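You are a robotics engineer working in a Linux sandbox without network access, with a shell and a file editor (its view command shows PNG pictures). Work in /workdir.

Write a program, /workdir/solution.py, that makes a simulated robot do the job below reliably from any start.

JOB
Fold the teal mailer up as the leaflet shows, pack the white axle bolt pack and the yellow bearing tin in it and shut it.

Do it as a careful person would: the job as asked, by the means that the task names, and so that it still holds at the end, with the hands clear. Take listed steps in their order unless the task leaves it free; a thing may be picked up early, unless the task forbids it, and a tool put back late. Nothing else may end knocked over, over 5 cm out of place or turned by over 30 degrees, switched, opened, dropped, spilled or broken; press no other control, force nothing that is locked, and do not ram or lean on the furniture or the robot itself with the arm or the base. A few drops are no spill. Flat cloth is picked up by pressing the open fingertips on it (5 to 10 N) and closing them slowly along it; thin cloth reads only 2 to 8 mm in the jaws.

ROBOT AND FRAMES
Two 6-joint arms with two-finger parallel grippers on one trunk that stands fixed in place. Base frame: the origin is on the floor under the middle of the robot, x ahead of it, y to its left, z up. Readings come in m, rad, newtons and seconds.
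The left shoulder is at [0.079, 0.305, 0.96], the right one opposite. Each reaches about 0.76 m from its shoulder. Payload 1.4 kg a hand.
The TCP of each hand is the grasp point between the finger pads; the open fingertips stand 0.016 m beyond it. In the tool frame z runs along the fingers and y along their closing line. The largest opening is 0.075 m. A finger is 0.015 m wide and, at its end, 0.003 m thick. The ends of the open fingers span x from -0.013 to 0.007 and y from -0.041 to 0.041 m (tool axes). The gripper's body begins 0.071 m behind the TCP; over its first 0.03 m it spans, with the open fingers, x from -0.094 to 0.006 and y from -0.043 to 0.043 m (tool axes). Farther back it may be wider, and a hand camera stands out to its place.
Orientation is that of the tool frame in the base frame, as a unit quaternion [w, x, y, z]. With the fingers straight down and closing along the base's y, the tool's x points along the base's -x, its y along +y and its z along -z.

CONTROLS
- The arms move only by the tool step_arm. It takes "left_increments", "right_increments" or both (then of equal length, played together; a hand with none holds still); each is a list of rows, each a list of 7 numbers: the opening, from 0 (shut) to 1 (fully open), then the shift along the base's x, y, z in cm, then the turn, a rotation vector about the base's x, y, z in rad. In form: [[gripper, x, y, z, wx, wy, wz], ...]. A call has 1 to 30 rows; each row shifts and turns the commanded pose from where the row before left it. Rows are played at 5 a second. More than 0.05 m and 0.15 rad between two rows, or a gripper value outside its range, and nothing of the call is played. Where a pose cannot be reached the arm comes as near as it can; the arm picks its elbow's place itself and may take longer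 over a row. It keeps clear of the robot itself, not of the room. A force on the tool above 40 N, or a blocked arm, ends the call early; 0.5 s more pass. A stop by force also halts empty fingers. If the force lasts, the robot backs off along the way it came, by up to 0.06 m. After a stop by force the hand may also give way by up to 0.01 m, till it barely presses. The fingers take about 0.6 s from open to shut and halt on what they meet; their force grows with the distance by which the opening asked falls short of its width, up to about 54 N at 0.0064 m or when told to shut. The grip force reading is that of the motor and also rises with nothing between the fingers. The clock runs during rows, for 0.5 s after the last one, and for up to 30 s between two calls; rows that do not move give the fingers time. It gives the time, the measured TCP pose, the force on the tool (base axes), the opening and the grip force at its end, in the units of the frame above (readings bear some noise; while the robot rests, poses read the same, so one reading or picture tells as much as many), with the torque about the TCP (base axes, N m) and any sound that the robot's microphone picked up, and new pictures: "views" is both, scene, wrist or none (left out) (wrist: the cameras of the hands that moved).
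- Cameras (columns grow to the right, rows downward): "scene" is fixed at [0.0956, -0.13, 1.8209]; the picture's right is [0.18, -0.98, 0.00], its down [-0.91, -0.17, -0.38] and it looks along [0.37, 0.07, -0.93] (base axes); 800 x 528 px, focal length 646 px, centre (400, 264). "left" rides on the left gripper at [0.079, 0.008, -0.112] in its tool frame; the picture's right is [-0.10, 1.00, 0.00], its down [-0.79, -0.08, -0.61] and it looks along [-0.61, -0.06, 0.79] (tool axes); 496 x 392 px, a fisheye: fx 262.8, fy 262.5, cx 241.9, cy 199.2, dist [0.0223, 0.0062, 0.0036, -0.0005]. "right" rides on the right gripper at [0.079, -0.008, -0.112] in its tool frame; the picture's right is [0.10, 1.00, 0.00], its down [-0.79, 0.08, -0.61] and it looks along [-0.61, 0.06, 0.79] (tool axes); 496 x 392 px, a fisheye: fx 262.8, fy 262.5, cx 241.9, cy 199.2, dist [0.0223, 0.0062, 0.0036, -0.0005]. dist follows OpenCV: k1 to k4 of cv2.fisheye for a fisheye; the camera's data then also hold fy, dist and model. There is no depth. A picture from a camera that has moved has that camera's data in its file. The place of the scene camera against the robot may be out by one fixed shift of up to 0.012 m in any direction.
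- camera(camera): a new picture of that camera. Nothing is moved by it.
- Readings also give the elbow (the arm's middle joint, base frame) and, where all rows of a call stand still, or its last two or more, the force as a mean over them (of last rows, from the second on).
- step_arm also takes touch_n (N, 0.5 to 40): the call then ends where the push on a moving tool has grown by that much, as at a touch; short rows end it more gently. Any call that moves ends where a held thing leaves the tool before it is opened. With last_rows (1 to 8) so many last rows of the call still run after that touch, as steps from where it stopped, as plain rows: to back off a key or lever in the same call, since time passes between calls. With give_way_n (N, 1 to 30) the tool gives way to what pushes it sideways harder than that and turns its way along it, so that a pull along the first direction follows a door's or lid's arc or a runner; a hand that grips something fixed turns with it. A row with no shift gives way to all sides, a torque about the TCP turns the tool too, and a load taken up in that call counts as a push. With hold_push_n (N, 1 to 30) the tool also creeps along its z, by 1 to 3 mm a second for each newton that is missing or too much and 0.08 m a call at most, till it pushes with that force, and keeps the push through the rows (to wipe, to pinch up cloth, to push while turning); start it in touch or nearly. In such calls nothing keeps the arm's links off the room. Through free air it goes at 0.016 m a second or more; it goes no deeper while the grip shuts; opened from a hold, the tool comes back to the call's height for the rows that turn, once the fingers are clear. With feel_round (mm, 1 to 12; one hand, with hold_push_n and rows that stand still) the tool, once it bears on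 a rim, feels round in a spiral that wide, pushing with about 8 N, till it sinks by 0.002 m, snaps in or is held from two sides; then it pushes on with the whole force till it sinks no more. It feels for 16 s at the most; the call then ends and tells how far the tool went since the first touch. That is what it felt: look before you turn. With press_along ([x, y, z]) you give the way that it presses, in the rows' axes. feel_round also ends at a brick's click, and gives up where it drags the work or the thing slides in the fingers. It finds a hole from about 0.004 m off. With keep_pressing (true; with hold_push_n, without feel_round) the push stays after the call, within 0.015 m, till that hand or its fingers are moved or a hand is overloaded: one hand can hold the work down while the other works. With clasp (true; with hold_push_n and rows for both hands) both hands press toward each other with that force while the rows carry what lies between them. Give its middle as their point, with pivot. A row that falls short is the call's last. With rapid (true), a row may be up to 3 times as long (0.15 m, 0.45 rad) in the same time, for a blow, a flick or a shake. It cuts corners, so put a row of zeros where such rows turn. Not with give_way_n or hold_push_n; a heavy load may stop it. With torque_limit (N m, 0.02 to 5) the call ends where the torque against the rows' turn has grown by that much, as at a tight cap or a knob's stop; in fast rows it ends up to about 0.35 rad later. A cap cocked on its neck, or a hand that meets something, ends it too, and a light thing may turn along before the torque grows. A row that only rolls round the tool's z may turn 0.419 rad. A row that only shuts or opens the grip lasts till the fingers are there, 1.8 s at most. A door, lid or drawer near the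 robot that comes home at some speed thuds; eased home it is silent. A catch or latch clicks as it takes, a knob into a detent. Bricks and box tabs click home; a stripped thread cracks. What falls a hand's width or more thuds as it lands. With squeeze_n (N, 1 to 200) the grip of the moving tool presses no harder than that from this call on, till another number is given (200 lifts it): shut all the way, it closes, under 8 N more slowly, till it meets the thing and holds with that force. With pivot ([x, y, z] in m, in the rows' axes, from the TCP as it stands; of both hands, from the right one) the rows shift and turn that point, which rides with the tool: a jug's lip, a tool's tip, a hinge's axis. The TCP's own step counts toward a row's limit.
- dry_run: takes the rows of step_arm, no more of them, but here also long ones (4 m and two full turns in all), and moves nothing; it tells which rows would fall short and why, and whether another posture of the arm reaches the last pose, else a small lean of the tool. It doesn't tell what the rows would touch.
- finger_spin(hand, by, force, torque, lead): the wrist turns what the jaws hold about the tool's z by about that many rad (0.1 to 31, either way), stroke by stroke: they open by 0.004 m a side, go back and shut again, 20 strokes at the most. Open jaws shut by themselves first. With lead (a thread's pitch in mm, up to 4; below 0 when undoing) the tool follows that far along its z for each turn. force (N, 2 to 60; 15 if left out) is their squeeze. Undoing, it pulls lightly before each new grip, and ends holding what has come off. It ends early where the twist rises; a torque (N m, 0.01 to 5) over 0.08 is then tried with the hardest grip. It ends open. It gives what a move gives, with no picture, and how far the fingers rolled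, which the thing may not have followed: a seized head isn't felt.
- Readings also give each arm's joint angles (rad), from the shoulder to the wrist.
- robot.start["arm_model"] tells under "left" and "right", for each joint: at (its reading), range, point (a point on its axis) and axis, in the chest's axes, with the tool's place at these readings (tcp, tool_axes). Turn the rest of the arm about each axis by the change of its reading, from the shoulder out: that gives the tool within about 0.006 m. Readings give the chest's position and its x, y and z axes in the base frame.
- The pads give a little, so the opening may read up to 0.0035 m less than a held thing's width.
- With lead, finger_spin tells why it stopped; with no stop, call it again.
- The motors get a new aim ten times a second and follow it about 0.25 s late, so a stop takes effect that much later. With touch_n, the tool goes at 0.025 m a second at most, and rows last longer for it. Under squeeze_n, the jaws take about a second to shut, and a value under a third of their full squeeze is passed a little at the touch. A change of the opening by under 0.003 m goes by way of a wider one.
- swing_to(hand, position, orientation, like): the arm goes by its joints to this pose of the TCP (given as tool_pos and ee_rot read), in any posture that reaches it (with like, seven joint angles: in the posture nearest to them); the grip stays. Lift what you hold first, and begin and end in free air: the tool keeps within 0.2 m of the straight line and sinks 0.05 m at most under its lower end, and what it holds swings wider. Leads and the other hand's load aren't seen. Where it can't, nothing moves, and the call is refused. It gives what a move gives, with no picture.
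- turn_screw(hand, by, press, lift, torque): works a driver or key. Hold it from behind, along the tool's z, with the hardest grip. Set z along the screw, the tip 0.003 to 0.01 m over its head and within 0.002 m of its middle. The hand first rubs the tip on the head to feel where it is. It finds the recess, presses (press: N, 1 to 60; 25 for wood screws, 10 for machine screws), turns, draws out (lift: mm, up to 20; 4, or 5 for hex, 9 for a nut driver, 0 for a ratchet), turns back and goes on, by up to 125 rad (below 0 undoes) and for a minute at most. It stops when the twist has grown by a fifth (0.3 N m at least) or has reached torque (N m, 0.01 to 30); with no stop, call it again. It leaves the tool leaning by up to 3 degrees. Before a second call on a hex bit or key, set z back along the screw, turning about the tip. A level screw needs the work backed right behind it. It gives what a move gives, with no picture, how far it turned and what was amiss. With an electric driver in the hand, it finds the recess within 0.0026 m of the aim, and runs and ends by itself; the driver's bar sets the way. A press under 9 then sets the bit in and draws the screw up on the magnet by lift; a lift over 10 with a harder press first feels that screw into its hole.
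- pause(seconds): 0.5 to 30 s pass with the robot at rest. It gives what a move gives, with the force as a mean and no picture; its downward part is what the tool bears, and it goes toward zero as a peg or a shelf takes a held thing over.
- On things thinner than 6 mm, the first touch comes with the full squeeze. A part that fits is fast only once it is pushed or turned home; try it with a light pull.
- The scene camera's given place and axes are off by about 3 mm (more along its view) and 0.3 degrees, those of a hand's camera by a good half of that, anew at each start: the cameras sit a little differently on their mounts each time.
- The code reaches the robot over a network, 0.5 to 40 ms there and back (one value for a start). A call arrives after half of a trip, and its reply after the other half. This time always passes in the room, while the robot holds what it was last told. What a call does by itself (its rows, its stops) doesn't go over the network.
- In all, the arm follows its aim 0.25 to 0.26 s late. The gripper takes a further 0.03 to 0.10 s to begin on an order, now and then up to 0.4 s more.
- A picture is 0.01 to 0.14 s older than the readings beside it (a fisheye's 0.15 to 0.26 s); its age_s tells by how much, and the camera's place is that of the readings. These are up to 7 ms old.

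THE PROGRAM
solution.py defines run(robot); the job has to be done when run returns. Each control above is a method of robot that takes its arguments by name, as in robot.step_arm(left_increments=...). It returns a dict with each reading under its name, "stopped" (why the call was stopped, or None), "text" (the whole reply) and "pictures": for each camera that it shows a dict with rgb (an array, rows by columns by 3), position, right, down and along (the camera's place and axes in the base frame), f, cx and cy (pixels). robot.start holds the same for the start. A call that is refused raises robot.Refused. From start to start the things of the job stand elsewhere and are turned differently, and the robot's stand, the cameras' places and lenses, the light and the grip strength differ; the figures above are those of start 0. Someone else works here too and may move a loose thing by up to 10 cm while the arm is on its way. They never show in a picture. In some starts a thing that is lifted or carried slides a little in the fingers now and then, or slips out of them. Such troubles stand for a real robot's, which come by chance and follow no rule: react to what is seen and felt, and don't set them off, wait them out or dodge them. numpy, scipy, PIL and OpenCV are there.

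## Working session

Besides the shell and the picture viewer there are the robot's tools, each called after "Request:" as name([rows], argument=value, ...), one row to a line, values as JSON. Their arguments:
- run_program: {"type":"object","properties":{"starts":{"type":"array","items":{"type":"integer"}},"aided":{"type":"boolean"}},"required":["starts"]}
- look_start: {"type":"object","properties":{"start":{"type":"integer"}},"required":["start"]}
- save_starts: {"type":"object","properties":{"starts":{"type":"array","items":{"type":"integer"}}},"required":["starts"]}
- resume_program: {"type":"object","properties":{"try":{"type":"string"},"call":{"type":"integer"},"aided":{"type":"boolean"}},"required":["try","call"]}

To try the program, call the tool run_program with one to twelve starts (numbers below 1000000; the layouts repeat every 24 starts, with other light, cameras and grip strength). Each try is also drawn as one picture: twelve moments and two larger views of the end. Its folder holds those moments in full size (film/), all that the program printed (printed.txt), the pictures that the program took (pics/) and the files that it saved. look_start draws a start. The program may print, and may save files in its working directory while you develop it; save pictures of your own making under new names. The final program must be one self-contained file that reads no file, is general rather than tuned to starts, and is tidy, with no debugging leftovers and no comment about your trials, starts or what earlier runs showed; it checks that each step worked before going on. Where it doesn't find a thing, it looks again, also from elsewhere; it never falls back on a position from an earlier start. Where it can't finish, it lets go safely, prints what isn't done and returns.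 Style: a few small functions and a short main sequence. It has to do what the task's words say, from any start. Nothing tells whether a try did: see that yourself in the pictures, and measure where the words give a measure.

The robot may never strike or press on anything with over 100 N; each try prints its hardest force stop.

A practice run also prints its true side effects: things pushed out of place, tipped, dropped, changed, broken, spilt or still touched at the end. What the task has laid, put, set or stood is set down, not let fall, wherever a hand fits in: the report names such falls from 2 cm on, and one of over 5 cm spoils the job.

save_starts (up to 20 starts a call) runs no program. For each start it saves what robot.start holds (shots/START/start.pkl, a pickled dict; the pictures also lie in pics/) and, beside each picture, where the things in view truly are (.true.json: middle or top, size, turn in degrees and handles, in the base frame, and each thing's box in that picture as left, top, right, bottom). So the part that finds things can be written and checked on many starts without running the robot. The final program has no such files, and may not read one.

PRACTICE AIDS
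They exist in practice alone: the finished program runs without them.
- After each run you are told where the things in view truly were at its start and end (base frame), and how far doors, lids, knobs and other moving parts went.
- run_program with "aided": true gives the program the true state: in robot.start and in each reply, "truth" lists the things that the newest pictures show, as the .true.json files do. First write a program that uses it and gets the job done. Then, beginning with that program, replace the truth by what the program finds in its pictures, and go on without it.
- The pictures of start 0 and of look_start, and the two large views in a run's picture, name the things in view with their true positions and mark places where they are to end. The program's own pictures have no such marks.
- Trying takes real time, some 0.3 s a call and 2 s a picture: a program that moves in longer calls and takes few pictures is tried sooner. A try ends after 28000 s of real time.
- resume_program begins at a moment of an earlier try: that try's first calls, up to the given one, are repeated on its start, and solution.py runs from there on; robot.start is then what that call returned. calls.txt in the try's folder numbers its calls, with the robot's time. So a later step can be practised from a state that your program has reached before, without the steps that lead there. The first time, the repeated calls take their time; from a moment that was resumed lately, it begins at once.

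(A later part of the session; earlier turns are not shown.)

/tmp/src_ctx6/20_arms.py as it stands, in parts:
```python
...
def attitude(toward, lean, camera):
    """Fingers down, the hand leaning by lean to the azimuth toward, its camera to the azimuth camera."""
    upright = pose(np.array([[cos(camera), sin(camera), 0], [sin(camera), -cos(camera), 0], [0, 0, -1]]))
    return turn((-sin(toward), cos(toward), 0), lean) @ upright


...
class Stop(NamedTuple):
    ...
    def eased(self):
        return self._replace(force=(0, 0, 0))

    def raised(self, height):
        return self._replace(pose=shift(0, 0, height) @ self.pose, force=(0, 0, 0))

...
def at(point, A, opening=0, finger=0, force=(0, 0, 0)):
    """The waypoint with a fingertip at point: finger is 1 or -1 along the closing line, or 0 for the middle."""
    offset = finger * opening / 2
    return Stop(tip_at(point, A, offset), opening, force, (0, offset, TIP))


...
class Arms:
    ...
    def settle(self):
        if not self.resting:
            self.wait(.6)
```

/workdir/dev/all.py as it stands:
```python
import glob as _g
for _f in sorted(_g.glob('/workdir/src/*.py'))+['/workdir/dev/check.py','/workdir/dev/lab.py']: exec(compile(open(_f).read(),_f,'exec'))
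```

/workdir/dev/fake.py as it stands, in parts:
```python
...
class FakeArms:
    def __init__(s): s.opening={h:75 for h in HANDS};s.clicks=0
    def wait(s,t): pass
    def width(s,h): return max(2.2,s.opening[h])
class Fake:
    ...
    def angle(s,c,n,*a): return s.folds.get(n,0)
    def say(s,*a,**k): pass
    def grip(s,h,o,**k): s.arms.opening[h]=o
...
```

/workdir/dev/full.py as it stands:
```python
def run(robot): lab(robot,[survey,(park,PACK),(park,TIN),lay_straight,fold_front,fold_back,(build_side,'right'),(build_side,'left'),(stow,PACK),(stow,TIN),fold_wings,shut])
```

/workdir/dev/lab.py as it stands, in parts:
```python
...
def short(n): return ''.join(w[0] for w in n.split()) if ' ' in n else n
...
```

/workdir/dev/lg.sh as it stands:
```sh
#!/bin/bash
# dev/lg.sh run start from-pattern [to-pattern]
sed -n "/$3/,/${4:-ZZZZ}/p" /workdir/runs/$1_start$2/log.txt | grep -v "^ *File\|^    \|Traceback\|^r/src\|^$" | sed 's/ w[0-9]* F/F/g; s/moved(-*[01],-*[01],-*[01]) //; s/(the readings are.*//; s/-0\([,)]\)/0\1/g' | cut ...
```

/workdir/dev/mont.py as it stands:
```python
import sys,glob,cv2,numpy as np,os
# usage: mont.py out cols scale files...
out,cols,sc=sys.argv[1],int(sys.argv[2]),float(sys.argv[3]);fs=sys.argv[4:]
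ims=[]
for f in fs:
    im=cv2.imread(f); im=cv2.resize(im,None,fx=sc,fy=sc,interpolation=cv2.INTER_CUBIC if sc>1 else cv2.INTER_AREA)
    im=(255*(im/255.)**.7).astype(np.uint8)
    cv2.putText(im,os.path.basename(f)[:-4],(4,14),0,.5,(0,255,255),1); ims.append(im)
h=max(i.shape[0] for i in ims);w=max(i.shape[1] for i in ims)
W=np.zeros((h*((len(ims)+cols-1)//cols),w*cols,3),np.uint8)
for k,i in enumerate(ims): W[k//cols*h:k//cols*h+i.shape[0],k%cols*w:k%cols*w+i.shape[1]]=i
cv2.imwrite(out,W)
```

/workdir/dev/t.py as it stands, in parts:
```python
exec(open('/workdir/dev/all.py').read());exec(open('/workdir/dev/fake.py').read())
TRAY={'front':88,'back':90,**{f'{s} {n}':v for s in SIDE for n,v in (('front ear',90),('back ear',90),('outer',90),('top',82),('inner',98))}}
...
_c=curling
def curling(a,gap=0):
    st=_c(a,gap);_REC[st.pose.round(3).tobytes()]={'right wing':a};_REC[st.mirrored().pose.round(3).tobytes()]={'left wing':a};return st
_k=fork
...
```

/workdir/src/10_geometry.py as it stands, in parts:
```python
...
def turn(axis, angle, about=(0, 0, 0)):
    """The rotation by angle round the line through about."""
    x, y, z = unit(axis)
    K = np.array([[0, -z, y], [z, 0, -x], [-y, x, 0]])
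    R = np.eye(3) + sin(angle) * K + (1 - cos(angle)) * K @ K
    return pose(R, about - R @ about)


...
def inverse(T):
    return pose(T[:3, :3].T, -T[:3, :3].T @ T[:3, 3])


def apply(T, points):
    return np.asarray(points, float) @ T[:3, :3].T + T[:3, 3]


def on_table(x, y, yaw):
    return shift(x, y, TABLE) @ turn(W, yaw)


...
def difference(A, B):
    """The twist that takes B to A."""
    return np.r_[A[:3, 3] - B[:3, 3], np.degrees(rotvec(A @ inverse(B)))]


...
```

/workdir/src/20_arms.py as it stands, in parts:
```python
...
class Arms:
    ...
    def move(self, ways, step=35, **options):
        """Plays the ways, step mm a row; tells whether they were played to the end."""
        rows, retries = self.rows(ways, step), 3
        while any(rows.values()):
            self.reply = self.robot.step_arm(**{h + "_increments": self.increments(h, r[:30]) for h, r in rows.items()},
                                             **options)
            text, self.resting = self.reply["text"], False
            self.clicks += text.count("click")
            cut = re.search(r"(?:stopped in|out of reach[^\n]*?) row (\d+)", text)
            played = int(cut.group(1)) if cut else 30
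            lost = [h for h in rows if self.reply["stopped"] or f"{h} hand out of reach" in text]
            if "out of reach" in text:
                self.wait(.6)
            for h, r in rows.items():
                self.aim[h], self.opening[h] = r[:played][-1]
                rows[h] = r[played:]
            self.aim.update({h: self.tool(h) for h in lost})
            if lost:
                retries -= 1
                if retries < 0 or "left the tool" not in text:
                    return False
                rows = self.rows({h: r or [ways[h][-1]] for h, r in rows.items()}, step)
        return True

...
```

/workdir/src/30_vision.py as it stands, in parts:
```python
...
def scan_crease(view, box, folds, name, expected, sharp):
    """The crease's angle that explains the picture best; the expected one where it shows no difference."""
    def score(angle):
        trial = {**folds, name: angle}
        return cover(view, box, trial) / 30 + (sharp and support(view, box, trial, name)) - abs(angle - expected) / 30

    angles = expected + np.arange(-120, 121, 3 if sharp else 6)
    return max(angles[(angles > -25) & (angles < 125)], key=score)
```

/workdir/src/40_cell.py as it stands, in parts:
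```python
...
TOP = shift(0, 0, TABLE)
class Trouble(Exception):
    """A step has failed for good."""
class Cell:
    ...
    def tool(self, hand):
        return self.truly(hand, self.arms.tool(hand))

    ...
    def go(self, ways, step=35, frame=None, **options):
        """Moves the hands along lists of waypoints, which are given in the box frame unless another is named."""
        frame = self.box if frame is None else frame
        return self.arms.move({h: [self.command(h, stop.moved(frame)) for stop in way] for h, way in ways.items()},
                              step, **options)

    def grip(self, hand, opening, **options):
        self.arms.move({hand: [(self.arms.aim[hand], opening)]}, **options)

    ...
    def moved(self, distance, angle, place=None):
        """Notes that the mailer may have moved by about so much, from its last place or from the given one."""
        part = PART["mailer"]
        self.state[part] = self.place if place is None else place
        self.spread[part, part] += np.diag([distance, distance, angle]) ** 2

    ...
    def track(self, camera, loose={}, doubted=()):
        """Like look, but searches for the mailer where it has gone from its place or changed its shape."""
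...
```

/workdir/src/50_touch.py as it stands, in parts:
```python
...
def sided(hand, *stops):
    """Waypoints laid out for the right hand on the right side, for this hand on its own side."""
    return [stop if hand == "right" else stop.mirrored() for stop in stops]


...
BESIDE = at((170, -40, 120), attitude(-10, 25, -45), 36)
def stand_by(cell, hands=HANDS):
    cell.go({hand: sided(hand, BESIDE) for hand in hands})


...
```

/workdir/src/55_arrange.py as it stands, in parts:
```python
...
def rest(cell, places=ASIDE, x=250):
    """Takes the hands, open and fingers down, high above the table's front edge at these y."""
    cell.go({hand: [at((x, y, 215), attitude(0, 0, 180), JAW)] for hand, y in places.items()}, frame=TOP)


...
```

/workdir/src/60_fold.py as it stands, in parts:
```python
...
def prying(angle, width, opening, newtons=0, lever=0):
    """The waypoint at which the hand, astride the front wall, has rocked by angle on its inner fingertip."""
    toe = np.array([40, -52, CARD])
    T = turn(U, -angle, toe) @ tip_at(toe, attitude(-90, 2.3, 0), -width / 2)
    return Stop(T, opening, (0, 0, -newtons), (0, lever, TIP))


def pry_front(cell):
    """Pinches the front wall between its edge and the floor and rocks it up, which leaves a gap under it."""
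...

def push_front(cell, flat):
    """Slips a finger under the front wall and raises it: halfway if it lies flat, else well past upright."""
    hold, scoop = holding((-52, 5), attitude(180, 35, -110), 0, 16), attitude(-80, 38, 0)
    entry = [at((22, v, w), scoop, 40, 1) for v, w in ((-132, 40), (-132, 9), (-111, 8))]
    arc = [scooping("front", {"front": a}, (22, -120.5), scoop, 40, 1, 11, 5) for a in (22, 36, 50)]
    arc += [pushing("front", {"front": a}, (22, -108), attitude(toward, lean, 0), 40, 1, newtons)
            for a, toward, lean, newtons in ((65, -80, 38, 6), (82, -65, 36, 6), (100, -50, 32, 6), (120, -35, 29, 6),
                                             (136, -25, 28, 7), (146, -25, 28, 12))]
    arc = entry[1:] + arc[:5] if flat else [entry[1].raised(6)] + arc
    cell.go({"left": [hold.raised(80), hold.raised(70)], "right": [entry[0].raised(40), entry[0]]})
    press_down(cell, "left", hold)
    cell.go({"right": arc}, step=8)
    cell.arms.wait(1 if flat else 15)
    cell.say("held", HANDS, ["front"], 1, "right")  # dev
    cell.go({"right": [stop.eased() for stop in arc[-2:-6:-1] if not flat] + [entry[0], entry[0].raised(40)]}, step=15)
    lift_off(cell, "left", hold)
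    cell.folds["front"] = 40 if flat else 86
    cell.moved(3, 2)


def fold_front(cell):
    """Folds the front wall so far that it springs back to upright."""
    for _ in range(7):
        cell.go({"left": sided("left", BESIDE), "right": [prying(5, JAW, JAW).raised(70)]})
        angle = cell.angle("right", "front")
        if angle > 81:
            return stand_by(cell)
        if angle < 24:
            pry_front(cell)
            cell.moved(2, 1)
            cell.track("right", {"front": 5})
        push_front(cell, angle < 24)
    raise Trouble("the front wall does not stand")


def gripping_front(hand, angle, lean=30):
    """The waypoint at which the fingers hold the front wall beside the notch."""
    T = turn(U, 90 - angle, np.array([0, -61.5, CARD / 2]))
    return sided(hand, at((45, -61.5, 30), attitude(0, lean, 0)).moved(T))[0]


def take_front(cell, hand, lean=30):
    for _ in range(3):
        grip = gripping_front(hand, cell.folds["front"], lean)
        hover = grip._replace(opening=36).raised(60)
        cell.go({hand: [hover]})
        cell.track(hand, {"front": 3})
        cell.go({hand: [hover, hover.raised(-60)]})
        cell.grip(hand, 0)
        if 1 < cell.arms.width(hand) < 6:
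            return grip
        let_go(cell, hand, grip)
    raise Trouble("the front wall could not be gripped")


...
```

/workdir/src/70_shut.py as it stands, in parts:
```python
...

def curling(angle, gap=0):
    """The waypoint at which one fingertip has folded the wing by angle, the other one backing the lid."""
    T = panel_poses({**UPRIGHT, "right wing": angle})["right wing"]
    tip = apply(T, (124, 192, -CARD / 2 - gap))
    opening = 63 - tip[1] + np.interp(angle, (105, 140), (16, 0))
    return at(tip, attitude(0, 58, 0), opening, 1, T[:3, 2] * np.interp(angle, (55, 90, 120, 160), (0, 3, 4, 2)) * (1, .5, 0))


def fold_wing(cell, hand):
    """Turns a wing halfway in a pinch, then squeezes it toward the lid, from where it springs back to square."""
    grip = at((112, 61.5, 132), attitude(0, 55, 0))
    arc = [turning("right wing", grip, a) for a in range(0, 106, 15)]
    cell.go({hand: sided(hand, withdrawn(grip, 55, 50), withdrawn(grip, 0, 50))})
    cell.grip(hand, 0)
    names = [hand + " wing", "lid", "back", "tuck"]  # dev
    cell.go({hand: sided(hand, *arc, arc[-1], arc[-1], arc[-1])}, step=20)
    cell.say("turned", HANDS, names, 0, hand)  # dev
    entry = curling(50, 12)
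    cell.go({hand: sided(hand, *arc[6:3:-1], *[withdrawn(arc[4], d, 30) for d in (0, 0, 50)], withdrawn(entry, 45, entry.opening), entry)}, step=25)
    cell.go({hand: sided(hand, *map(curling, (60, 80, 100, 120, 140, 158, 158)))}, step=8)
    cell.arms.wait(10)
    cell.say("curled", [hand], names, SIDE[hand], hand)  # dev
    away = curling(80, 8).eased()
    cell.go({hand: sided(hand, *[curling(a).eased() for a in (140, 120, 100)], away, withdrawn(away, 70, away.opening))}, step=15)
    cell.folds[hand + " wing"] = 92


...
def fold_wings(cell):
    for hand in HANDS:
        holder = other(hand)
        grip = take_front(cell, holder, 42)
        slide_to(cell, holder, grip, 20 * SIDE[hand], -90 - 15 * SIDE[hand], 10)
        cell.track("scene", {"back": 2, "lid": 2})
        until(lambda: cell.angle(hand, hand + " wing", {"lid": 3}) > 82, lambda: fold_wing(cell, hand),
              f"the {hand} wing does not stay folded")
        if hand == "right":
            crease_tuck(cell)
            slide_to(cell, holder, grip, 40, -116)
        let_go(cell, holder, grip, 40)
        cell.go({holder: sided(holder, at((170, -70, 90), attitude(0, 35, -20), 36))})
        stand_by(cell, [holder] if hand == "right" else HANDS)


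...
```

```bash
cd /workdir; dev/lg.sh 049 4 "build_side right" | grep -v "seat 4\|seat -8"; echo; dev/lg.sh 049 17 "stow white" | head -40
```

```text
== build_side right from call 142 place [ 404.   32. -104.]
  look145 l 0.86 box(-1,-2,1) front:82(81)
  look151 l 0.70 moved(-5,0,1) box(0,3,0) front:82(85)
  look152 r 0.75 box(-2,1,0) front:82(85) back:90(87) rfe:5(-1) rbe:-17(-15?)
#156 t280 held: r[59,-48,24]F[-1,0,0] box(-2,2,1) front=85 rfe=168
  look159 r 0.83 box(-2,1,0) rfe:98(101) front:86(85)
#163 t306 held: r[59,47,31]F[0,1,0] box(-1,2,0) back=71 rbe=149
  look166 r 0.86 box(-1,2,0) rbe:88(89) back:73(72)
#170 t318 ears: l[-46,-63,29]F[3,3,-20] r[197,7,76]F[1,-1,2] box(-1,2,0) rfe=100 front=86 lbe=-15 rbe=86 back=89 lid~2 rw=8
#174 t325 down: l[-55,-67,29]F[7,3,-23] r[197,-13,12]F[-3,-2,0] box(-13,-3,2) ro=7 rt=6 ri=5 rfe=100 rbe=86 back=87 front=87
#176 t330 up: r[60,-24,93]F[0,2,-5] box(-13,-3,2) ro=90 rt=35 ri=13 rfe=100 rbe=90 back=86 front=87
#179 t337 rolled: r[69,-15,28]F[-1,2,-2] box(-13,-3,2) ro=89 rt=98 ri=63 rfe=90 rbe=90 back=86 front=87
  | 181 heard: click, click
#182 t341 seat -16: r[81,-16,27]F[-10,4,-10] box(-13,-2,2) ro=90 rt=85 ri=95
#185 t346 seat -20: r[81,-16,23]F[-11,3,-13] box(-12,-2,2) ro=90 rt=94 ri=86
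#189 t353 side: box(-9,-2,2) rfe~90 front=87 ro=90 rt=92 ri=87 lbe=-15 rbe=90 back~86 lid~2 rw=8
  look191 r 0.91 moved(-7,0,1) box(-2,-2,1) front:87(87) back:88(86?)
== build_side left from call 191 place [402.   9. -88.]
  look194 r 0.86 box(-1,-2,1) front:87(87)
  look200 r 0.91 moved(1,6,-1) box(-6,0,1) front:87(87)
  look201 l 0.80 moved(-2,1,0) box(-4,-1,1) front:87(87) back:88(86) lfe:-2(-1) lbe:-16(-15?)
#205 t381 held: l[-61,-44,23]F[1,-2,1] box(-3,1,0) front=87 lfe=161
  look208 l 0.81 box(-3,0,0) lfe:97(96) front:88(87)
#212 t407 held: l[-60,46,30]F[0,1,-1] box(-4,0,0) back=86 lbe=162
  look215 l 0.80 box(-4,-1,0) lbe:97(96) back:85(86?)
#219 t420 ears: l[-197,2,78]F[-2,0,1] r[45,-62,30]F[-2,3,-17] box(-4,0,0) rfe=90 front=87 lfe=96 ro=90 rt=92 ri=88 lbe=83 rbe~90 back=91 lid~2 rw~8
#223 t426 down: l[-195,-17,13]F[3,-1,0] r[53,-59,30]F[-8,5,-18] box(6,5,-1) lo=10 lt=7 li=7 lfe=96 lbe=83 back=91 front=88
#225 t431 up: l[-59,-26,94]F[2,0,-6] box(6,5,-1) lo=90 lt=36 li=14 lfe=96 lbe=91 back=90 front=88
#228 t439 rolled: l[-69,-20,27]F[2,1,-2] box(5,5,-1) lo=90 lt=98 li=61 lfe=92 lbe=91 back=90 front=88
  | 230 heard: click, click
#231 t442 seat -16: l[-83,-21,25]F[11,3,-9] box(6,6,-1) lo=90 lt=86 li=95
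#234 t448 seat -20: l[-83,-21,22]F[10,3,-14] box(5,6,-1) lo=90 lt=94 li=86
#238 t454 side: box(5,6,-1) rfe=90 li=87 front=88 lt=92 lfe~90 lo=90 ro=90 rt=92 ri=88 lbe=90 rbe~90 back~90 lid=2 rw=8
  look240 l 0.89 moved(7,8,-1) box(-2,-3,-1) front:88(88) back:88(90?)
== stow white axle bolt pack from call 240 place [415.  -6. -91.]
#245 t463 at w [ 390. -504.    0.]: r[500,-4,9]F[0,-1,-2]
  look249 s 0.81 box(-2,-2,-1) 
  look252 s 0.79 box(-2,-2,0) 
#254 t476 down: r[33,14,16]F[-1,0,-3]
#257 t479 packed [430. -40.   0.]: r[38,12,121]F[0,0,1]
== stow yellow bearing tin from call 258 place [414.  -6. -92.]
#264 t488 at y [580. 390.   4.]: l[-400,161,11]F[-1,2,0]
  look268 s 0.87 box(-3,3,1) 
  look271 s 0.88 box(-3,3,1) 
#273 t501 down: l[-35,10,12]F[0,1,-1]
#276 t504 packed [422.  28.  -2.]: l[-37,7,122]F[0,-1,1]
== fold_wings from call 277 place [415.  -5. -91.]
  look280 r 0.84 box(-3,2,1) front:91(88)
  look286 r 0.66 moved(3,6,0) box(-3,3,-1) front:91(90)
  look287 s 0.92 box(-3,2,0) back:88(90) lid:4(1)
#291 t525 turned: l[-80,40,135]F[2,0,-1] r[45,-60,31]F[0,1,-12] box(-3,3,0) lw=105 lid=0 back=90 tuck=-0
#295 t544 curled: l[-58,54,133]F[3,1,-1] box(-2,3,0) lw=156 lid=-0 back=90 tuck=-0
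  look298 l 0.72 box(-2,2,0) lw:56(93) lid:4(1)
#302 t555 turned: l[-84,39,132]F[3,0,1] r[44,-60,30]F[0,1,-12] box(-2,2,0) lw=112 lid=1 back=90 tuck=-0
#306 t575 curled: l[-53,52,135]F[2,0,0] box(-2,2,0) lw=160 lid=-0 back=90 tuck=-0
  look309 l 0.65 box(-3,2,0) lw:64(76) lid:4(1)
#313 t587 turned: l[-84,39,133]F[2,0,1] r[44,-60,30]F[-1,2,-12] box(-3,2,0) lw=113 lid=1 back=90 tuck=-0
#317 t606 curled: l[-54,53,136]F[2,1,0] box(-2,3,0) lw=160 lid=-1 back=90 tuck=-0
  look320 l 0.62 box(-3,3,0) lw:62(88) lid:4(1)
<run_path>.Trouble: the left wing does not stay folded

== stow white axle bolt pack from call 249 place [405.  -7. -91.]
#254 t477 at w [ 394. -506.    0.]: r[503,5,13]F[2,3,-2]
  look258 s 0.96 box(-1,-1,0) 
  look261 s 0.96 box(-1,-2,0) 
#263 t489 down: r[39,7,16]F[-1,2,-1]
#266 t493 packed [418. -50.   0.]: r[41,5,124]F[1,1,1]
== stow yellow bearing tin from call 267 place [406.  -7. -92.]
#276 t506 at y [578. 390.  -2.]: l[-401,162,12]F[0,0,-2]
  look280 s 0.94 box(0,-1,1) 
  look283 s 0.95 box(0,-2,1) 
#285 t519 down: l[-31,8,16]F[1,1,-2]
#288 t522 packed [418.  22.  -4.]: l[-33,8,122]F[0,-1,0]
== fold_wings from call 289 place [407.  -7. -92.]
  look292 r 0.75 box(0,0,1) front:89(87)
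  look298 r 0.76 moved(0,-2,-1) box(-1,1,1) front:89(88)
  look299 s 0.86 box(0,0,1) back:90(91) lid:2(-1)
#303 t543 turned: l[-80,39,137]F[3,0,-1] r[50,-63,31]F[-1,1,-14] box(0,0,1) lw=105 lid=-0 back=91 tuck=-0
#307 t562 curled: l[-53,50,134]F[3,2,0] box(0,2,0) lw=159 lid=-2 back=91 tuck=-0
  look310 l 0.88 box(0,1,0) lw:60(77) lid:0(-1)
#314 t574 turned: l[-81,37,133]F[3,-1,0] r[50,-64,31]F[-1,1,-13] box(0,1,0) lw=116 lid=-0 back=91 tuck=-0
#318 t592 curled: l[-50,49,136]F[2,2,1] box(0,1,0) lw=162 lid=-2 back=91 tuck=-0
  look321 l 0.89 box(0,1,0) lw:57(97) lid:-1(-2)
#325 t604 turned: l[-80,36,133]F[2,0,-1] r[49,-64,31]F[0,1,-13] box(0,1,0) lw=117 lid=-1 back=91 tuck=-0
#329 t624 curled: l[-48,48,135]F[3,2,0] box(0,1,0) lw=162 lid=-2 back=91 tuck=-0
  look332 l 0.88 box(-1,1,0) lw:56(79) lid:-1(-1)
<run_path>.Trouble: the left wing does not stay folded
```

```bash
cd /workdir; dev/lg.sh 049 13 "fold_front" | grep -v "seat\|pressed\|shut:\|under\|free"; echo; dev/lg.sh 049 14 "fold_front" | grep -v "pressed\|shut:"; echo; dev/lg.sh 049 19 "build_side left"; python3 dev/mont.py /tmp/m.png 3 1 runs/049_start4/fit298.jpg runs/049_start17/fit321.jpg runs/049_start17/fit310.jpg
```

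```text
== fold_front from call 86 place [444.   5. -93.]
  look89 r 0.88 box(0,-2,0) front:2(0)
#94 t126 rocked: r[40,-51,5]F[1,3,-22] box(0,-2,0) front=31
  look97 r 0.79 box(2,-1,0) front:3(10)
#103 t142 held: l[-53,10,5]F[1,3,-18] r[30,-70,44]F[1,4,2] box(3,7,4) front=62
  look108 r 0.47 FAIL box(3,7,4) front:51(31)
  look110 r 0.89 box(-1,-3,0) front:31(31)
#117 t183 held: l[-52,11,4]F[2,3,-18] r[23,-16,33]F[-1,6,-8] box(4,8,6) front=139
  look122 r 0.38 FAIL box(4,8,6) front:122(83)
  look124 r 0.79 moved(2,-1,0) box(-2,-3,0) front:100(83)
== fold_back from call 125 place [464.  -4. -83.]
  look128 l 0.89 box(-2,-3,0) front:100(83)
  look134 l 0.91 moved(2,5,0) box(6,-1,0) front:99(97)
#144 t230 raised: l[-22,25,5]F[1,5,-18] r[84,79,128]F[0,-3,1] box(-8,3,2) back=86 lid=7 rw=15
  look148 l 0.53 moved(-2,-4,2) box(-5,8,0) back:42(41) front:95(83) lid:1(1)
#154 t265 held: l[-201,-5,7]F[0,1,-18] r[80,0,44]F[-3,-4,-9] box(-6,6,0) back~41 lid=12 rw=7 lw=1 rbe=-28 front~83
  look159 r 0.84 moved(-6,6,0) box(0,1,0) front:95(79) back:89(41?) rfe:3(-1) rbe:-15(-13)
  look160 s 0.92 box(0,0,0) back:92(41?) lid:3(7?)
== build_side right from call 160 place [ 437.   28. -105.]
  look163 l 0.84 box(0,-1,0) front:95(79)
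  look169 l 0.68 moved(-2,6,0) box(2,1,0) front:94(93)
  look170 r 0.63 box(1,0,0) front:95(93) back:90(85) rfe:1(-1) rbe:-16(-13?)
#174 t305 held: r[114,-23,24]F[-18,1,-10] box(-9,7,3) front=93 rfe=50
  look177 r 0.31 FAIL box(-9,7,3) rfe:73(50) front:96(93)
  look179 r 0.86 moved(-7,8,3) box(-2,-1,0) rfe:54(50) front:95(93)
#183 t328 held: r[111,-24,21]F[-14,0,-6] box(-2,-1,0) front=92 rfe=71
  look186 r 0.85 box(-2,-2,0) rfe:82(71) front:94(92)
#190 t353 held: r[61,46,33]F[-1,1,0] box(-2,-1,0) back=69 rbe=147
  look193 r 0.93 box(-1,-2,-1) rbe:89(87) back:72(71)
#197 t366 ears: l[-49,-62,31]F[5,2,-17] r[199,4,78]F[2,-3,2] box(-1,-2,-1) rfe=69 front=92 rbe=87 back=89 rw=9 lid~5 lbe=-13
#201 t372 down: l[-56,-58,31]F[7,5,-20] r[200,-17,11]F[-4,-2,1] box(-8,1,0) ro=-0 rt=13 ri=12 rfe=40 rbe=87 back=87 front=94
#203 t377 up: r[65,-28,81]F[-2,2,-2] box(-8,1,0) ro=-1 rt=21 ri=-1 rfe=40 rbe=87 back=87 front=94
#206 t384 rolled: r[81,-13,28]F[-1,0,-1] box(-7,0,0) ro=-1 rt=21 ri=-1 rfe=38 rbe=87 back=87 front=94
#216 t399 side: box(-3,1,-1) rfe=37 rt=21 front~83 rbe=87 back~87 rw=9 lid~5 lbe=-13
<run_path>.Trouble: the right wall's tabs did not click home

== fold_front from call 92 place [401.   2. -96.]
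  | 93 right hand out of reach, approached as far as the arm can: row 5 (row 5: the arm would meet the other arm; short by 0.012 m and 0.
  look95 r 0.87 box(1,1,-1) front:5(0)
#100 t147 rocked: r[36,-59,6]F[4,-6,-22] box(-1,-5,-1) front=4
  look103 r 0.85 moved(-1,-5,0) box(1,-1,-1) front:7(4)
#109 t162 held: l[-49,9,2]F[1,0,-17] r[27,-70,42]F[2,5,1] box(3,10,4) front=61
  look114 r 0.28 FAIL box(3,10,4) front:57(30)
  look116 r 0.89 box(1,0,0) front:29(30)
#123 t204 held: l[-48,8,1]F[0,-1,-17] r[35,-48,7]F[0,7,-3] box(4,10,6) front=84
  look128 r 0.33 FAIL box(4,11,6) front:67(48)
  look130 r 0.87 box(0,0,0) front:48(48)
#137 t247 held: l[-51,3,1]F[2,-1,-19] r[19,-25,31]F[-1,7,-10] box(0,0,0) front=144
  look142 r 0.88 box(0,0,0) front:78(77)
#149 t287 held: l[-52,0,1]F[2,0,-19] r[17,-11,35]F[-1,6,-9] box(1,0,0) front=149
  look154 r 0.83 box(1,-1,0) front:81(80)
#161 t327 held: l[-51,3,1]F[2,0,-19] r[16,-9,34]F[1,5,-8] box(2,-1,0) front=152
  look166 r 0.88 box(1,-1,0) front:79(78)
#173 t367 held: l[-49,3,1]F[0,-1,-17] r[17,-9,34]F[1,6,-8] box(1,-1,0) front=152
  look178 r 0.89 box(1,-1,-1) front:80(78)
#185 t407 held: l[-49,4,1]F[2,0,-18] r[16,-9,32]F[0,5,-7] box(1,0,-1) front=154
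<run_path>.Trouble: the front wall does not stand

== build_side left from call 245 place [408.  -7. -89.]
  look248 r 0.02 FAIL box(2,20,0) front:85(86)
  look250 r 0.86 moved(-2,0,-1) box(1,-2,0) front:86(86)
  look256 r 0.86 moved(4,3,-1) box(1,2,1,t1,z2) front:85(85)
  look257 l 0.83 moved(0,2,0) box(1,0,1,t1,z2) front:85(85) back:87(86) lfe:0(-1) lbe:-14(-14)
#261 t470 held: l[-38,-18,62]F[1,-2,0] box(0,0,1,t1,z2) front=85 lfe=-1
  look264 l 0.82 box(-1,0,1,t1,z2) lfe:-1(-1) front:87(85)
#268 t492 held: l[-36,-17,60]F[0,-2,1] box(-2,1,1,t1,z2) front=85 lfe=-1
  look271 l 0.87 box(-2,0,0,t1,z2) lfe:-1(-1) front:87(85)
#275 t514 held: l[-36,-16,61]F[0,-1,2] box(-3,0,0,t1,z2) front=85 lfe=-1
  look278 l 0.89 box(-3,0,0,t1,z2) lfe:-1(-1) front:86(85)
<run_path>.Trouble: the left front ear does not stay folded
```

View /tmp/m.png

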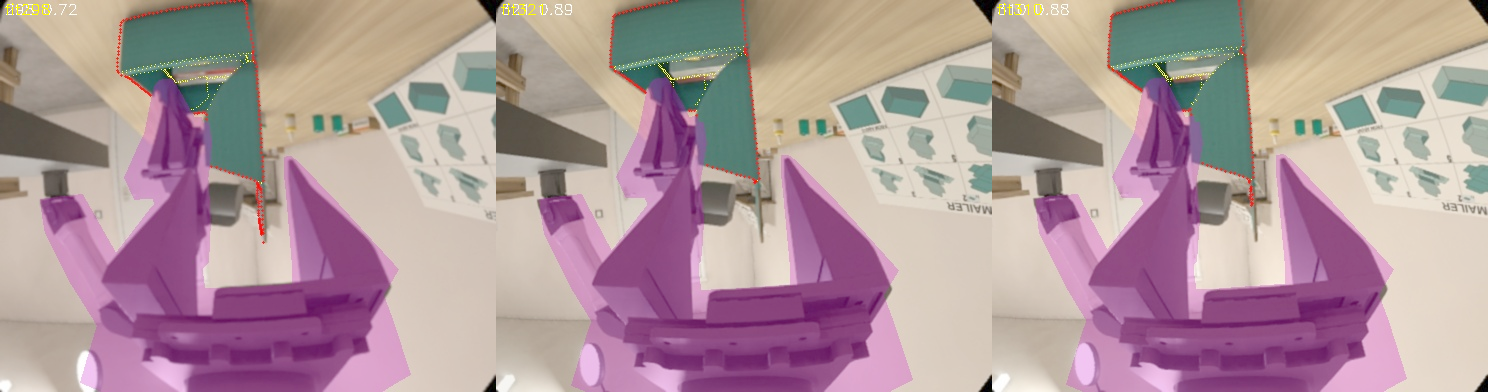

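```bash
cd /workdir; ls runs/049_start19/pics | grep png | tail -12 | tr '\n' ' '; d=runs/049_start19; f=$(ls $d/pics/*left.png | tail -6 | head -1); python3 dev/mont.py /tmp/m.png 3 1 $d/fit257.jpg $f $d/fit264.jpg; dev/lg.sh 049 19 "build_side right" "build_side left" | grep -v "seat 4"
```

```text
278_right.png 281_right.png 282_scene.png 283_right.png 289_right.png 290_left.png 295_left.png 298_left.png 302_left.png 306_left.png 310_left.png 313_left.png == build_side right from call 196 place [ 408.   32. -104.]
  look199 l 0.87 box(0,-2,0) front:82(82)
  look205 l 0.73 moved(-3,5,0) box(3,3,0) front:84(84)
  look206 r 0.74 moved(2,1,0) box(1,2,0) front:85(84) back:89(86) rfe:2(-1) rbe:-16(-14?)
#210 t366 held: r[62,-43,22]F[-1,-2,0] box(0,5,2) front=84 rfe=164
  look213 r 0.82 moved(0,2,1) box(0,3,1) rfe:91(98) front:85(84)
#217 t391 held: r[61,48,32]F[-1,2,-1] box(0,3,1) back=70 rbe=153
  look220 r 0.91 box(0,2,1) rbe:90(91) back:71(71)
#224 t404 ears: l[-45,-64,29]F[3,1,-19] r[198,4,75]F[1,-1,2] box(1,2,1) back=89 rw=9 lbe=-14 front=84 rbe=91 rfe=98
#228 t411 down: l[-58,-66,28]F[8,5,-24] r[198,-14,12]F[-4,-1,1] box(-13,0,2) ro=7 rt=5 ri=4 rfe=98 rbe=91 back=87 front=86
#230 t416 up: r[62,-24,92]F[-2,1,-3] box(-12,0,2) ro=90 rt=35 ri=13 rfe=98 rbe=92 back=86 front=86
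  | 231 stopped in row 30 (right hand): the held thing left the tool; the commanded pose is now the measured one
#233 t424 rolled: r[73,-18,26]F[-1,0,-1] box(-11,1,2) ro=89 rt=81 ri=86 rfe=89 rbe=89 back=86 front=86
#234 t426 seat -8: r[81,-18,27]F[-5,3,-5]
  | 235 heard: click, click
#236 t427 seat -16: r[79,-19,28]F[-10,4,-10] box(-13,3,1,t1,z2) ro=90 rt=80 ri=100
#239 t433 seat -20: r[77,-19,21]F[-11,2,-12] box(-15,4,0) ro=90 rt=85 ri=96
#243 t439 side: box(9,21,0) back~86 rw=9 lbe=-14 front~86 rbe=90 ro=90 rt=84 ri=95 rfe=90
  look245 r 0.59 moved(7,1,0) box(2,20,0) front:85(86?) back:88(86?)
== build_side left from call 245 place [408.  -7. -89.]
```

View /tmp/m.png

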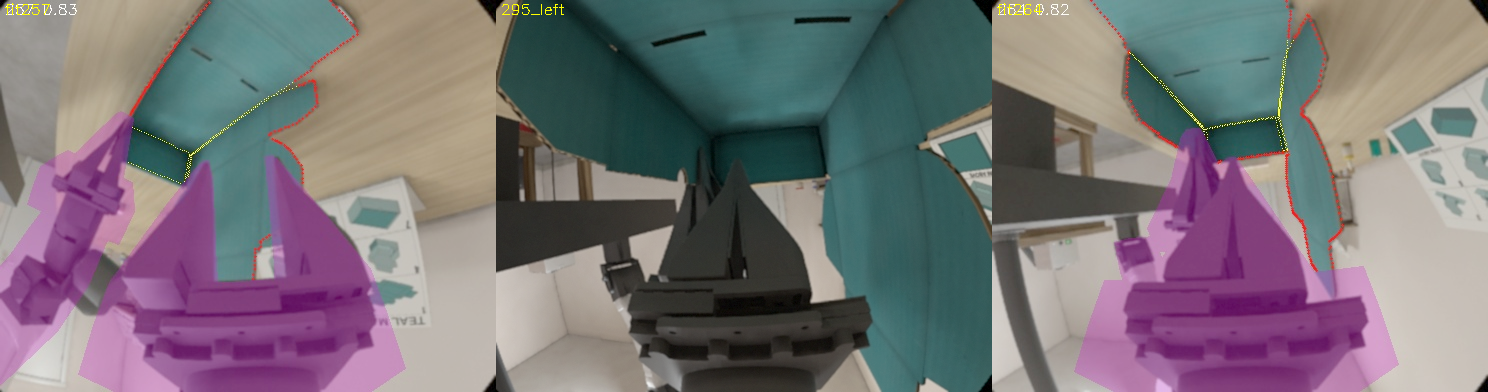

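```bash
cd /workdir; cat > /tmp/r.py <<'E'
exec(open('/workdir/dev/all.py').read())
for run,lo,hi in (('049_start19',256,263),('049_start4',200,207)):
  S=pickle.load(open(f'/workdir/runs/{run}/states.pkl','rb'))
  for k,st in S.items():
    n=st[2]['calls']
    if lo<=n<=hi:
        B=on_table(*st[5][27:]);A=st[0]['left']
        print(n,k[0],'aim',apply(inverse(B),A[:3,3]).round(),'read',apply(inverse(B),1000*np.array(k[2])).round(),'z',(inverse(B)@A)[:3,2].round(2),{short(a):round(b) for a,b in st[7].items() if 'front' in a})
E
python3 /tmp/r.py
```

```text
257 451.6 aim [-181.  -44.  136.] read [-160.  -14.  174.] z [ 0.45  0.08 -0.89] {'front': 85, 'rfe': 91, 'lfe': 0}
258 454.6 aim [-141.  -97.   35.] read [-121.  -62.   76.] z [ 0.73 -0.07 -0.68] {'front': 85, 'rfe': 91, 'lfe': 0}
259 459.1 aim [-73. -51.  38.] read [-55. -20.  74.] z [ 0.73 -0.11 -0.67] {'front': 85, 'rfe': 91, 'lfe': 0}
261 469.6 aim [-73. -51.  38.] read [-55. -20.  74.] z [ 0.73 -0.11 -0.67] {'front': 85, 'rfe': 91, 'lfe': 0}
262 472.2 aim [-196.  -23.   91.] read [-174.    5.  124.] z [ 0.73 -0.05 -0.68] {'front': 85, 'rfe': 91, 'lfe': 0}
201 363.0 aim [-176.  -53.  136.] read [-174.  -55.  134.] z [ 0.44  0.11 -0.89] {'front': 87, 'rfe': 98, 'lfe': -2}
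202 366.2 aim [-137.  -99.   35.] read [-139.  -97.   38.] z [ 0.73 -0.05 -0.69] {'front': 87, 'rfe': 98, 'lfe': -2}
203 370.8 aim [-70. -52.  37.] read [-72. -46.  37.] z [ 0.73 -0.09 -0.68] {'front': 87, 'rfe': 98, 'lfe': -2}
205 381.3 aim [-70. -52.  37.] read [-72. -47.  37.] z [ 0.73 -0.09 -0.68] {'front': 87, 'rfe': 98, 'lfe': -2}
206 383.8 aim [-195.  -25.   88.] read [-195.  -26.   86.] z [ 0.72 -0.04 -0.69] {'front': 87, 'rfe': 98, 'lfe': -2}
```

```bash
cd /workdir; python3 - <<'E'
def sub(p,*pairs):
    s=open(p).read()
    for a,b in zip(pairs[::2],pairs[1::2]):
        assert a in s,(p,a);s=s.replace(a,b)
    open(p,'w').write(s)
open('dev/ed.py','w').write('''def sub(p,*pairs):
    p='/workdir/src/'+p if '/' not in p else p;s=open(p).read()
    for a,b in zip(pairs[::2],pairs[1::2]):
        assert a in s,(p,a);s=s.replace(a,b)
    open(p,'w').write(s)
def cut(p,a,b,new):
    p='/workdir/src/'+p if '/' not in p else p;s=open(p).read();i=s.index(a);j=s.index(b,i) if b else len(s)
    open(p,'w').write(s[:i]+new+s[j:])
''')
exec(open('dev/ed.py').read())
cut('20_arms.py','''            lost = [h for h in rows if''','''    def wait(''','''            lost = [h for h in HANDS if self.reply["stopped"] or f"{h} hand out of reach" in text]
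            if "out of reach" in text:
                self.wait(.6)
            for h, r in rows.items():
                self.aim[h], self.opening[h] = r[:played][-1]
                rows[h] = r[played:]
            if lost:
                left = {h: rows.get(h) or [(self.aim[h], self.opening[h])] for h in HANDS}
                self.aim.update({h: self.tool(h) for h in lost})
                retries -= 1
                if retries < 0 or "left the tool" not in text:
                    return False
                rows = self.rows(left, step)
        return True

    def regain(self, hand):
        """For a hand in free air: tells whether it is far from its aim, and then aims from where it is."""
        astray = np.linalg.norm(difference(self.aim[hand], self.tool(hand))) > 16
        if astray:
            self.aim[hand] = self.tool(hand)
        return astray

''')
sub('50_touch.py','''    cell.go({hand: sided(hand, BESIDE) for hand in hands})
''','''    cell.fly({hand: sided(hand, BESIDE) for hand in hands})
''')
sub('55_arrange.py','cell.go({hand: [at((x, y, 215), attitude(0, 0, 180), JAW)] for hand, y in places.items()}, frame=TOP)','cell.fly({hand: [at((x, y, 215), attitude(0, 0, 180), JAW)] for hand, y in places.items()}, TOP)')
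sub('40_cell.py','''    def grip(self''','''    def fly(self, ways, frame=None):
        """Like go, for ways that end in free air; makes sure that the hands get there."""
        arrived = self.go(ways, frame=frame)
        self.arms.settle()
        if any([self.arms.regain(hand) for hand in ways]) or not arrived:
            self.go({hand: way[-1:] for hand, way in ways.items()}, frame=frame)

    def grip(self''')
sub('30_vision.py','return max(angles[(angles > -25) & (angles < 125)], key=score)','return max(angles[(angles > -25) & (angles < (93 if name in ("front", "back") else 120))], key=score)')
sub('60_fold.py','''def push_front(cell, flat):
    """Slips a finger under the front wall and raises it: halfway if it lies flat, else well past upright."""''','''def push_front(cell, low):
    """Slips a finger under the front wall and folds it: to upright while it lies low, else well past that."""''',
'arc = entry[1:] + arc[:5] if flat else [entry[1].raised(6)] + arc','arc = entry[1:] + arc[:6] if low else [entry[1].raised(6)] + arc\n    retreat = [stop.eased() for stop in arc[-2:3:-1]]',
'wait(1 if flat else 15)','wait(2 if low else 15)',
'cell.go({"right": [stop.eased() for stop in arc[-2:-6:-1] if not flat] + [entry[0], entry[0].raised(40)]}, step=15)','cell.go({"right": retreat + [retreat[-1].raised(70)]}, step=10)',
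'''    cell.folds["front"] = 40 if flat else 86
    cell.moved(3, 2)''','''    cell.folds["front"] = 42 if low else 85
    cell.moved(8, 3)''')
cut('60_fold.py','''    for _ in range(7):
        cell.go({"left": sided''','def gripping_front','''    stand_by(cell, ["left"])
    enough = 80
    for _ in range(8):
        cell.fly({"left": sided("left", BESIDE), "right": [prying(5, JAW, JAW).raised(70)]})
        angle = cell.angle("right", "front")
        if angle > enough:
            return stand_by(cell)
        if angle < 22:
            pry_front(cell)
            cell.moved(2, 1)
            cell.track("right", {"front": 5})
        push_front(cell, angle < 37)
        enough = 73 if angle > 60 else enough
    raise Trouble("the front wall does not stand")


''')
sub('60_fold.py','''def gripping_front(hand, angle, lean=30):
    """The waypoint at which the fingers hold the front wall beside the notch."""
    T = turn(U, 90 - angle, np.array([0, -61.5, CARD / 2]))
    return sided(hand, at((45, -61.5, 30), attitude(0, lean, 0)).moved(T))[0]


def take_front(cell, hand, lean=30):
    for _ in range(3):
        grip = gripping_front(hand, cell.folds["front"], lean)
        hover = grip._replace(opening=36).raised(60)
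        cell.go({hand: [hover]})
''','''def take_front(cell, hand, lean=30, angle=86):
    """Grips the front wall beside the notch and holds it at that angle; gives the grip."""
    upright = at((45, -61.5, 30), attitude(0, lean, 0))
    grip, = sided(hand, upright.moved(turn(U, 90 - angle, np.array([0, -61.5, CARD / 2]))))
    hover = grip._replace(opening=36).raised(60)
    for _ in range(3):
        cell.fly({hand: [hover]})
''','''        if 1 < cell.arms.width(hand) < 6:
''','''        if 1 < cell.arms.width(hand) < 6:
            cell.folds["front"] = angle
''')
sub('70_shut.py','def curling(angle, gap=0):','def curling(angle, gap=0, u=124):','(124, 192, -CARD / 2 - gap)','(u, 192, -CARD / 2 - gap)',
'140, 158, 158)','140, 155, 155)','[curling(a).eased() for a in (140, 120, 100)]','[curling(a, 0, 119).eased() for a in (140, 125, 110, 95)]','away = curling(80, 8).eased()','away = curling(80, 8, 119).eased()',
'cell.angle(hand, hand + " wing", {"lid": 3}) > 82','cell.angle("scene", hand + " wing", {"lid": 3}) > 70','cell.folds[hand + " wing"] = 92','cell.folds[hand + " wing"] = 88','take_front(cell, holder, 42)','take_front(cell, holder, 42, 88)')
sub('dev/t.py','def curling(a,gap=0):\n    st=_c(a,gap)','def curling(a,*k):\n    st=_c(a,*k)')
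sub('dev/fake.py','    def say(s,*a','    def fly(s,w,frame=None): s.go(w,frame=frame)\n    def say(s,*a')
E
python3 dev/t.py 220 | grep -v "top\|ear" | cut -c1-150;  dev/x.sh dev/full.py
```

```text
push_front:37 (55) [l front 8 @9f-2]
raise_back:109 (73) [r table 7 @1body]
raise_back:111 (74) [r table 7 @0body]
let_go:83 (79) [l front -1 @0f-2]
push_back:134 (102) [r right wing -1 @1f-3]
```

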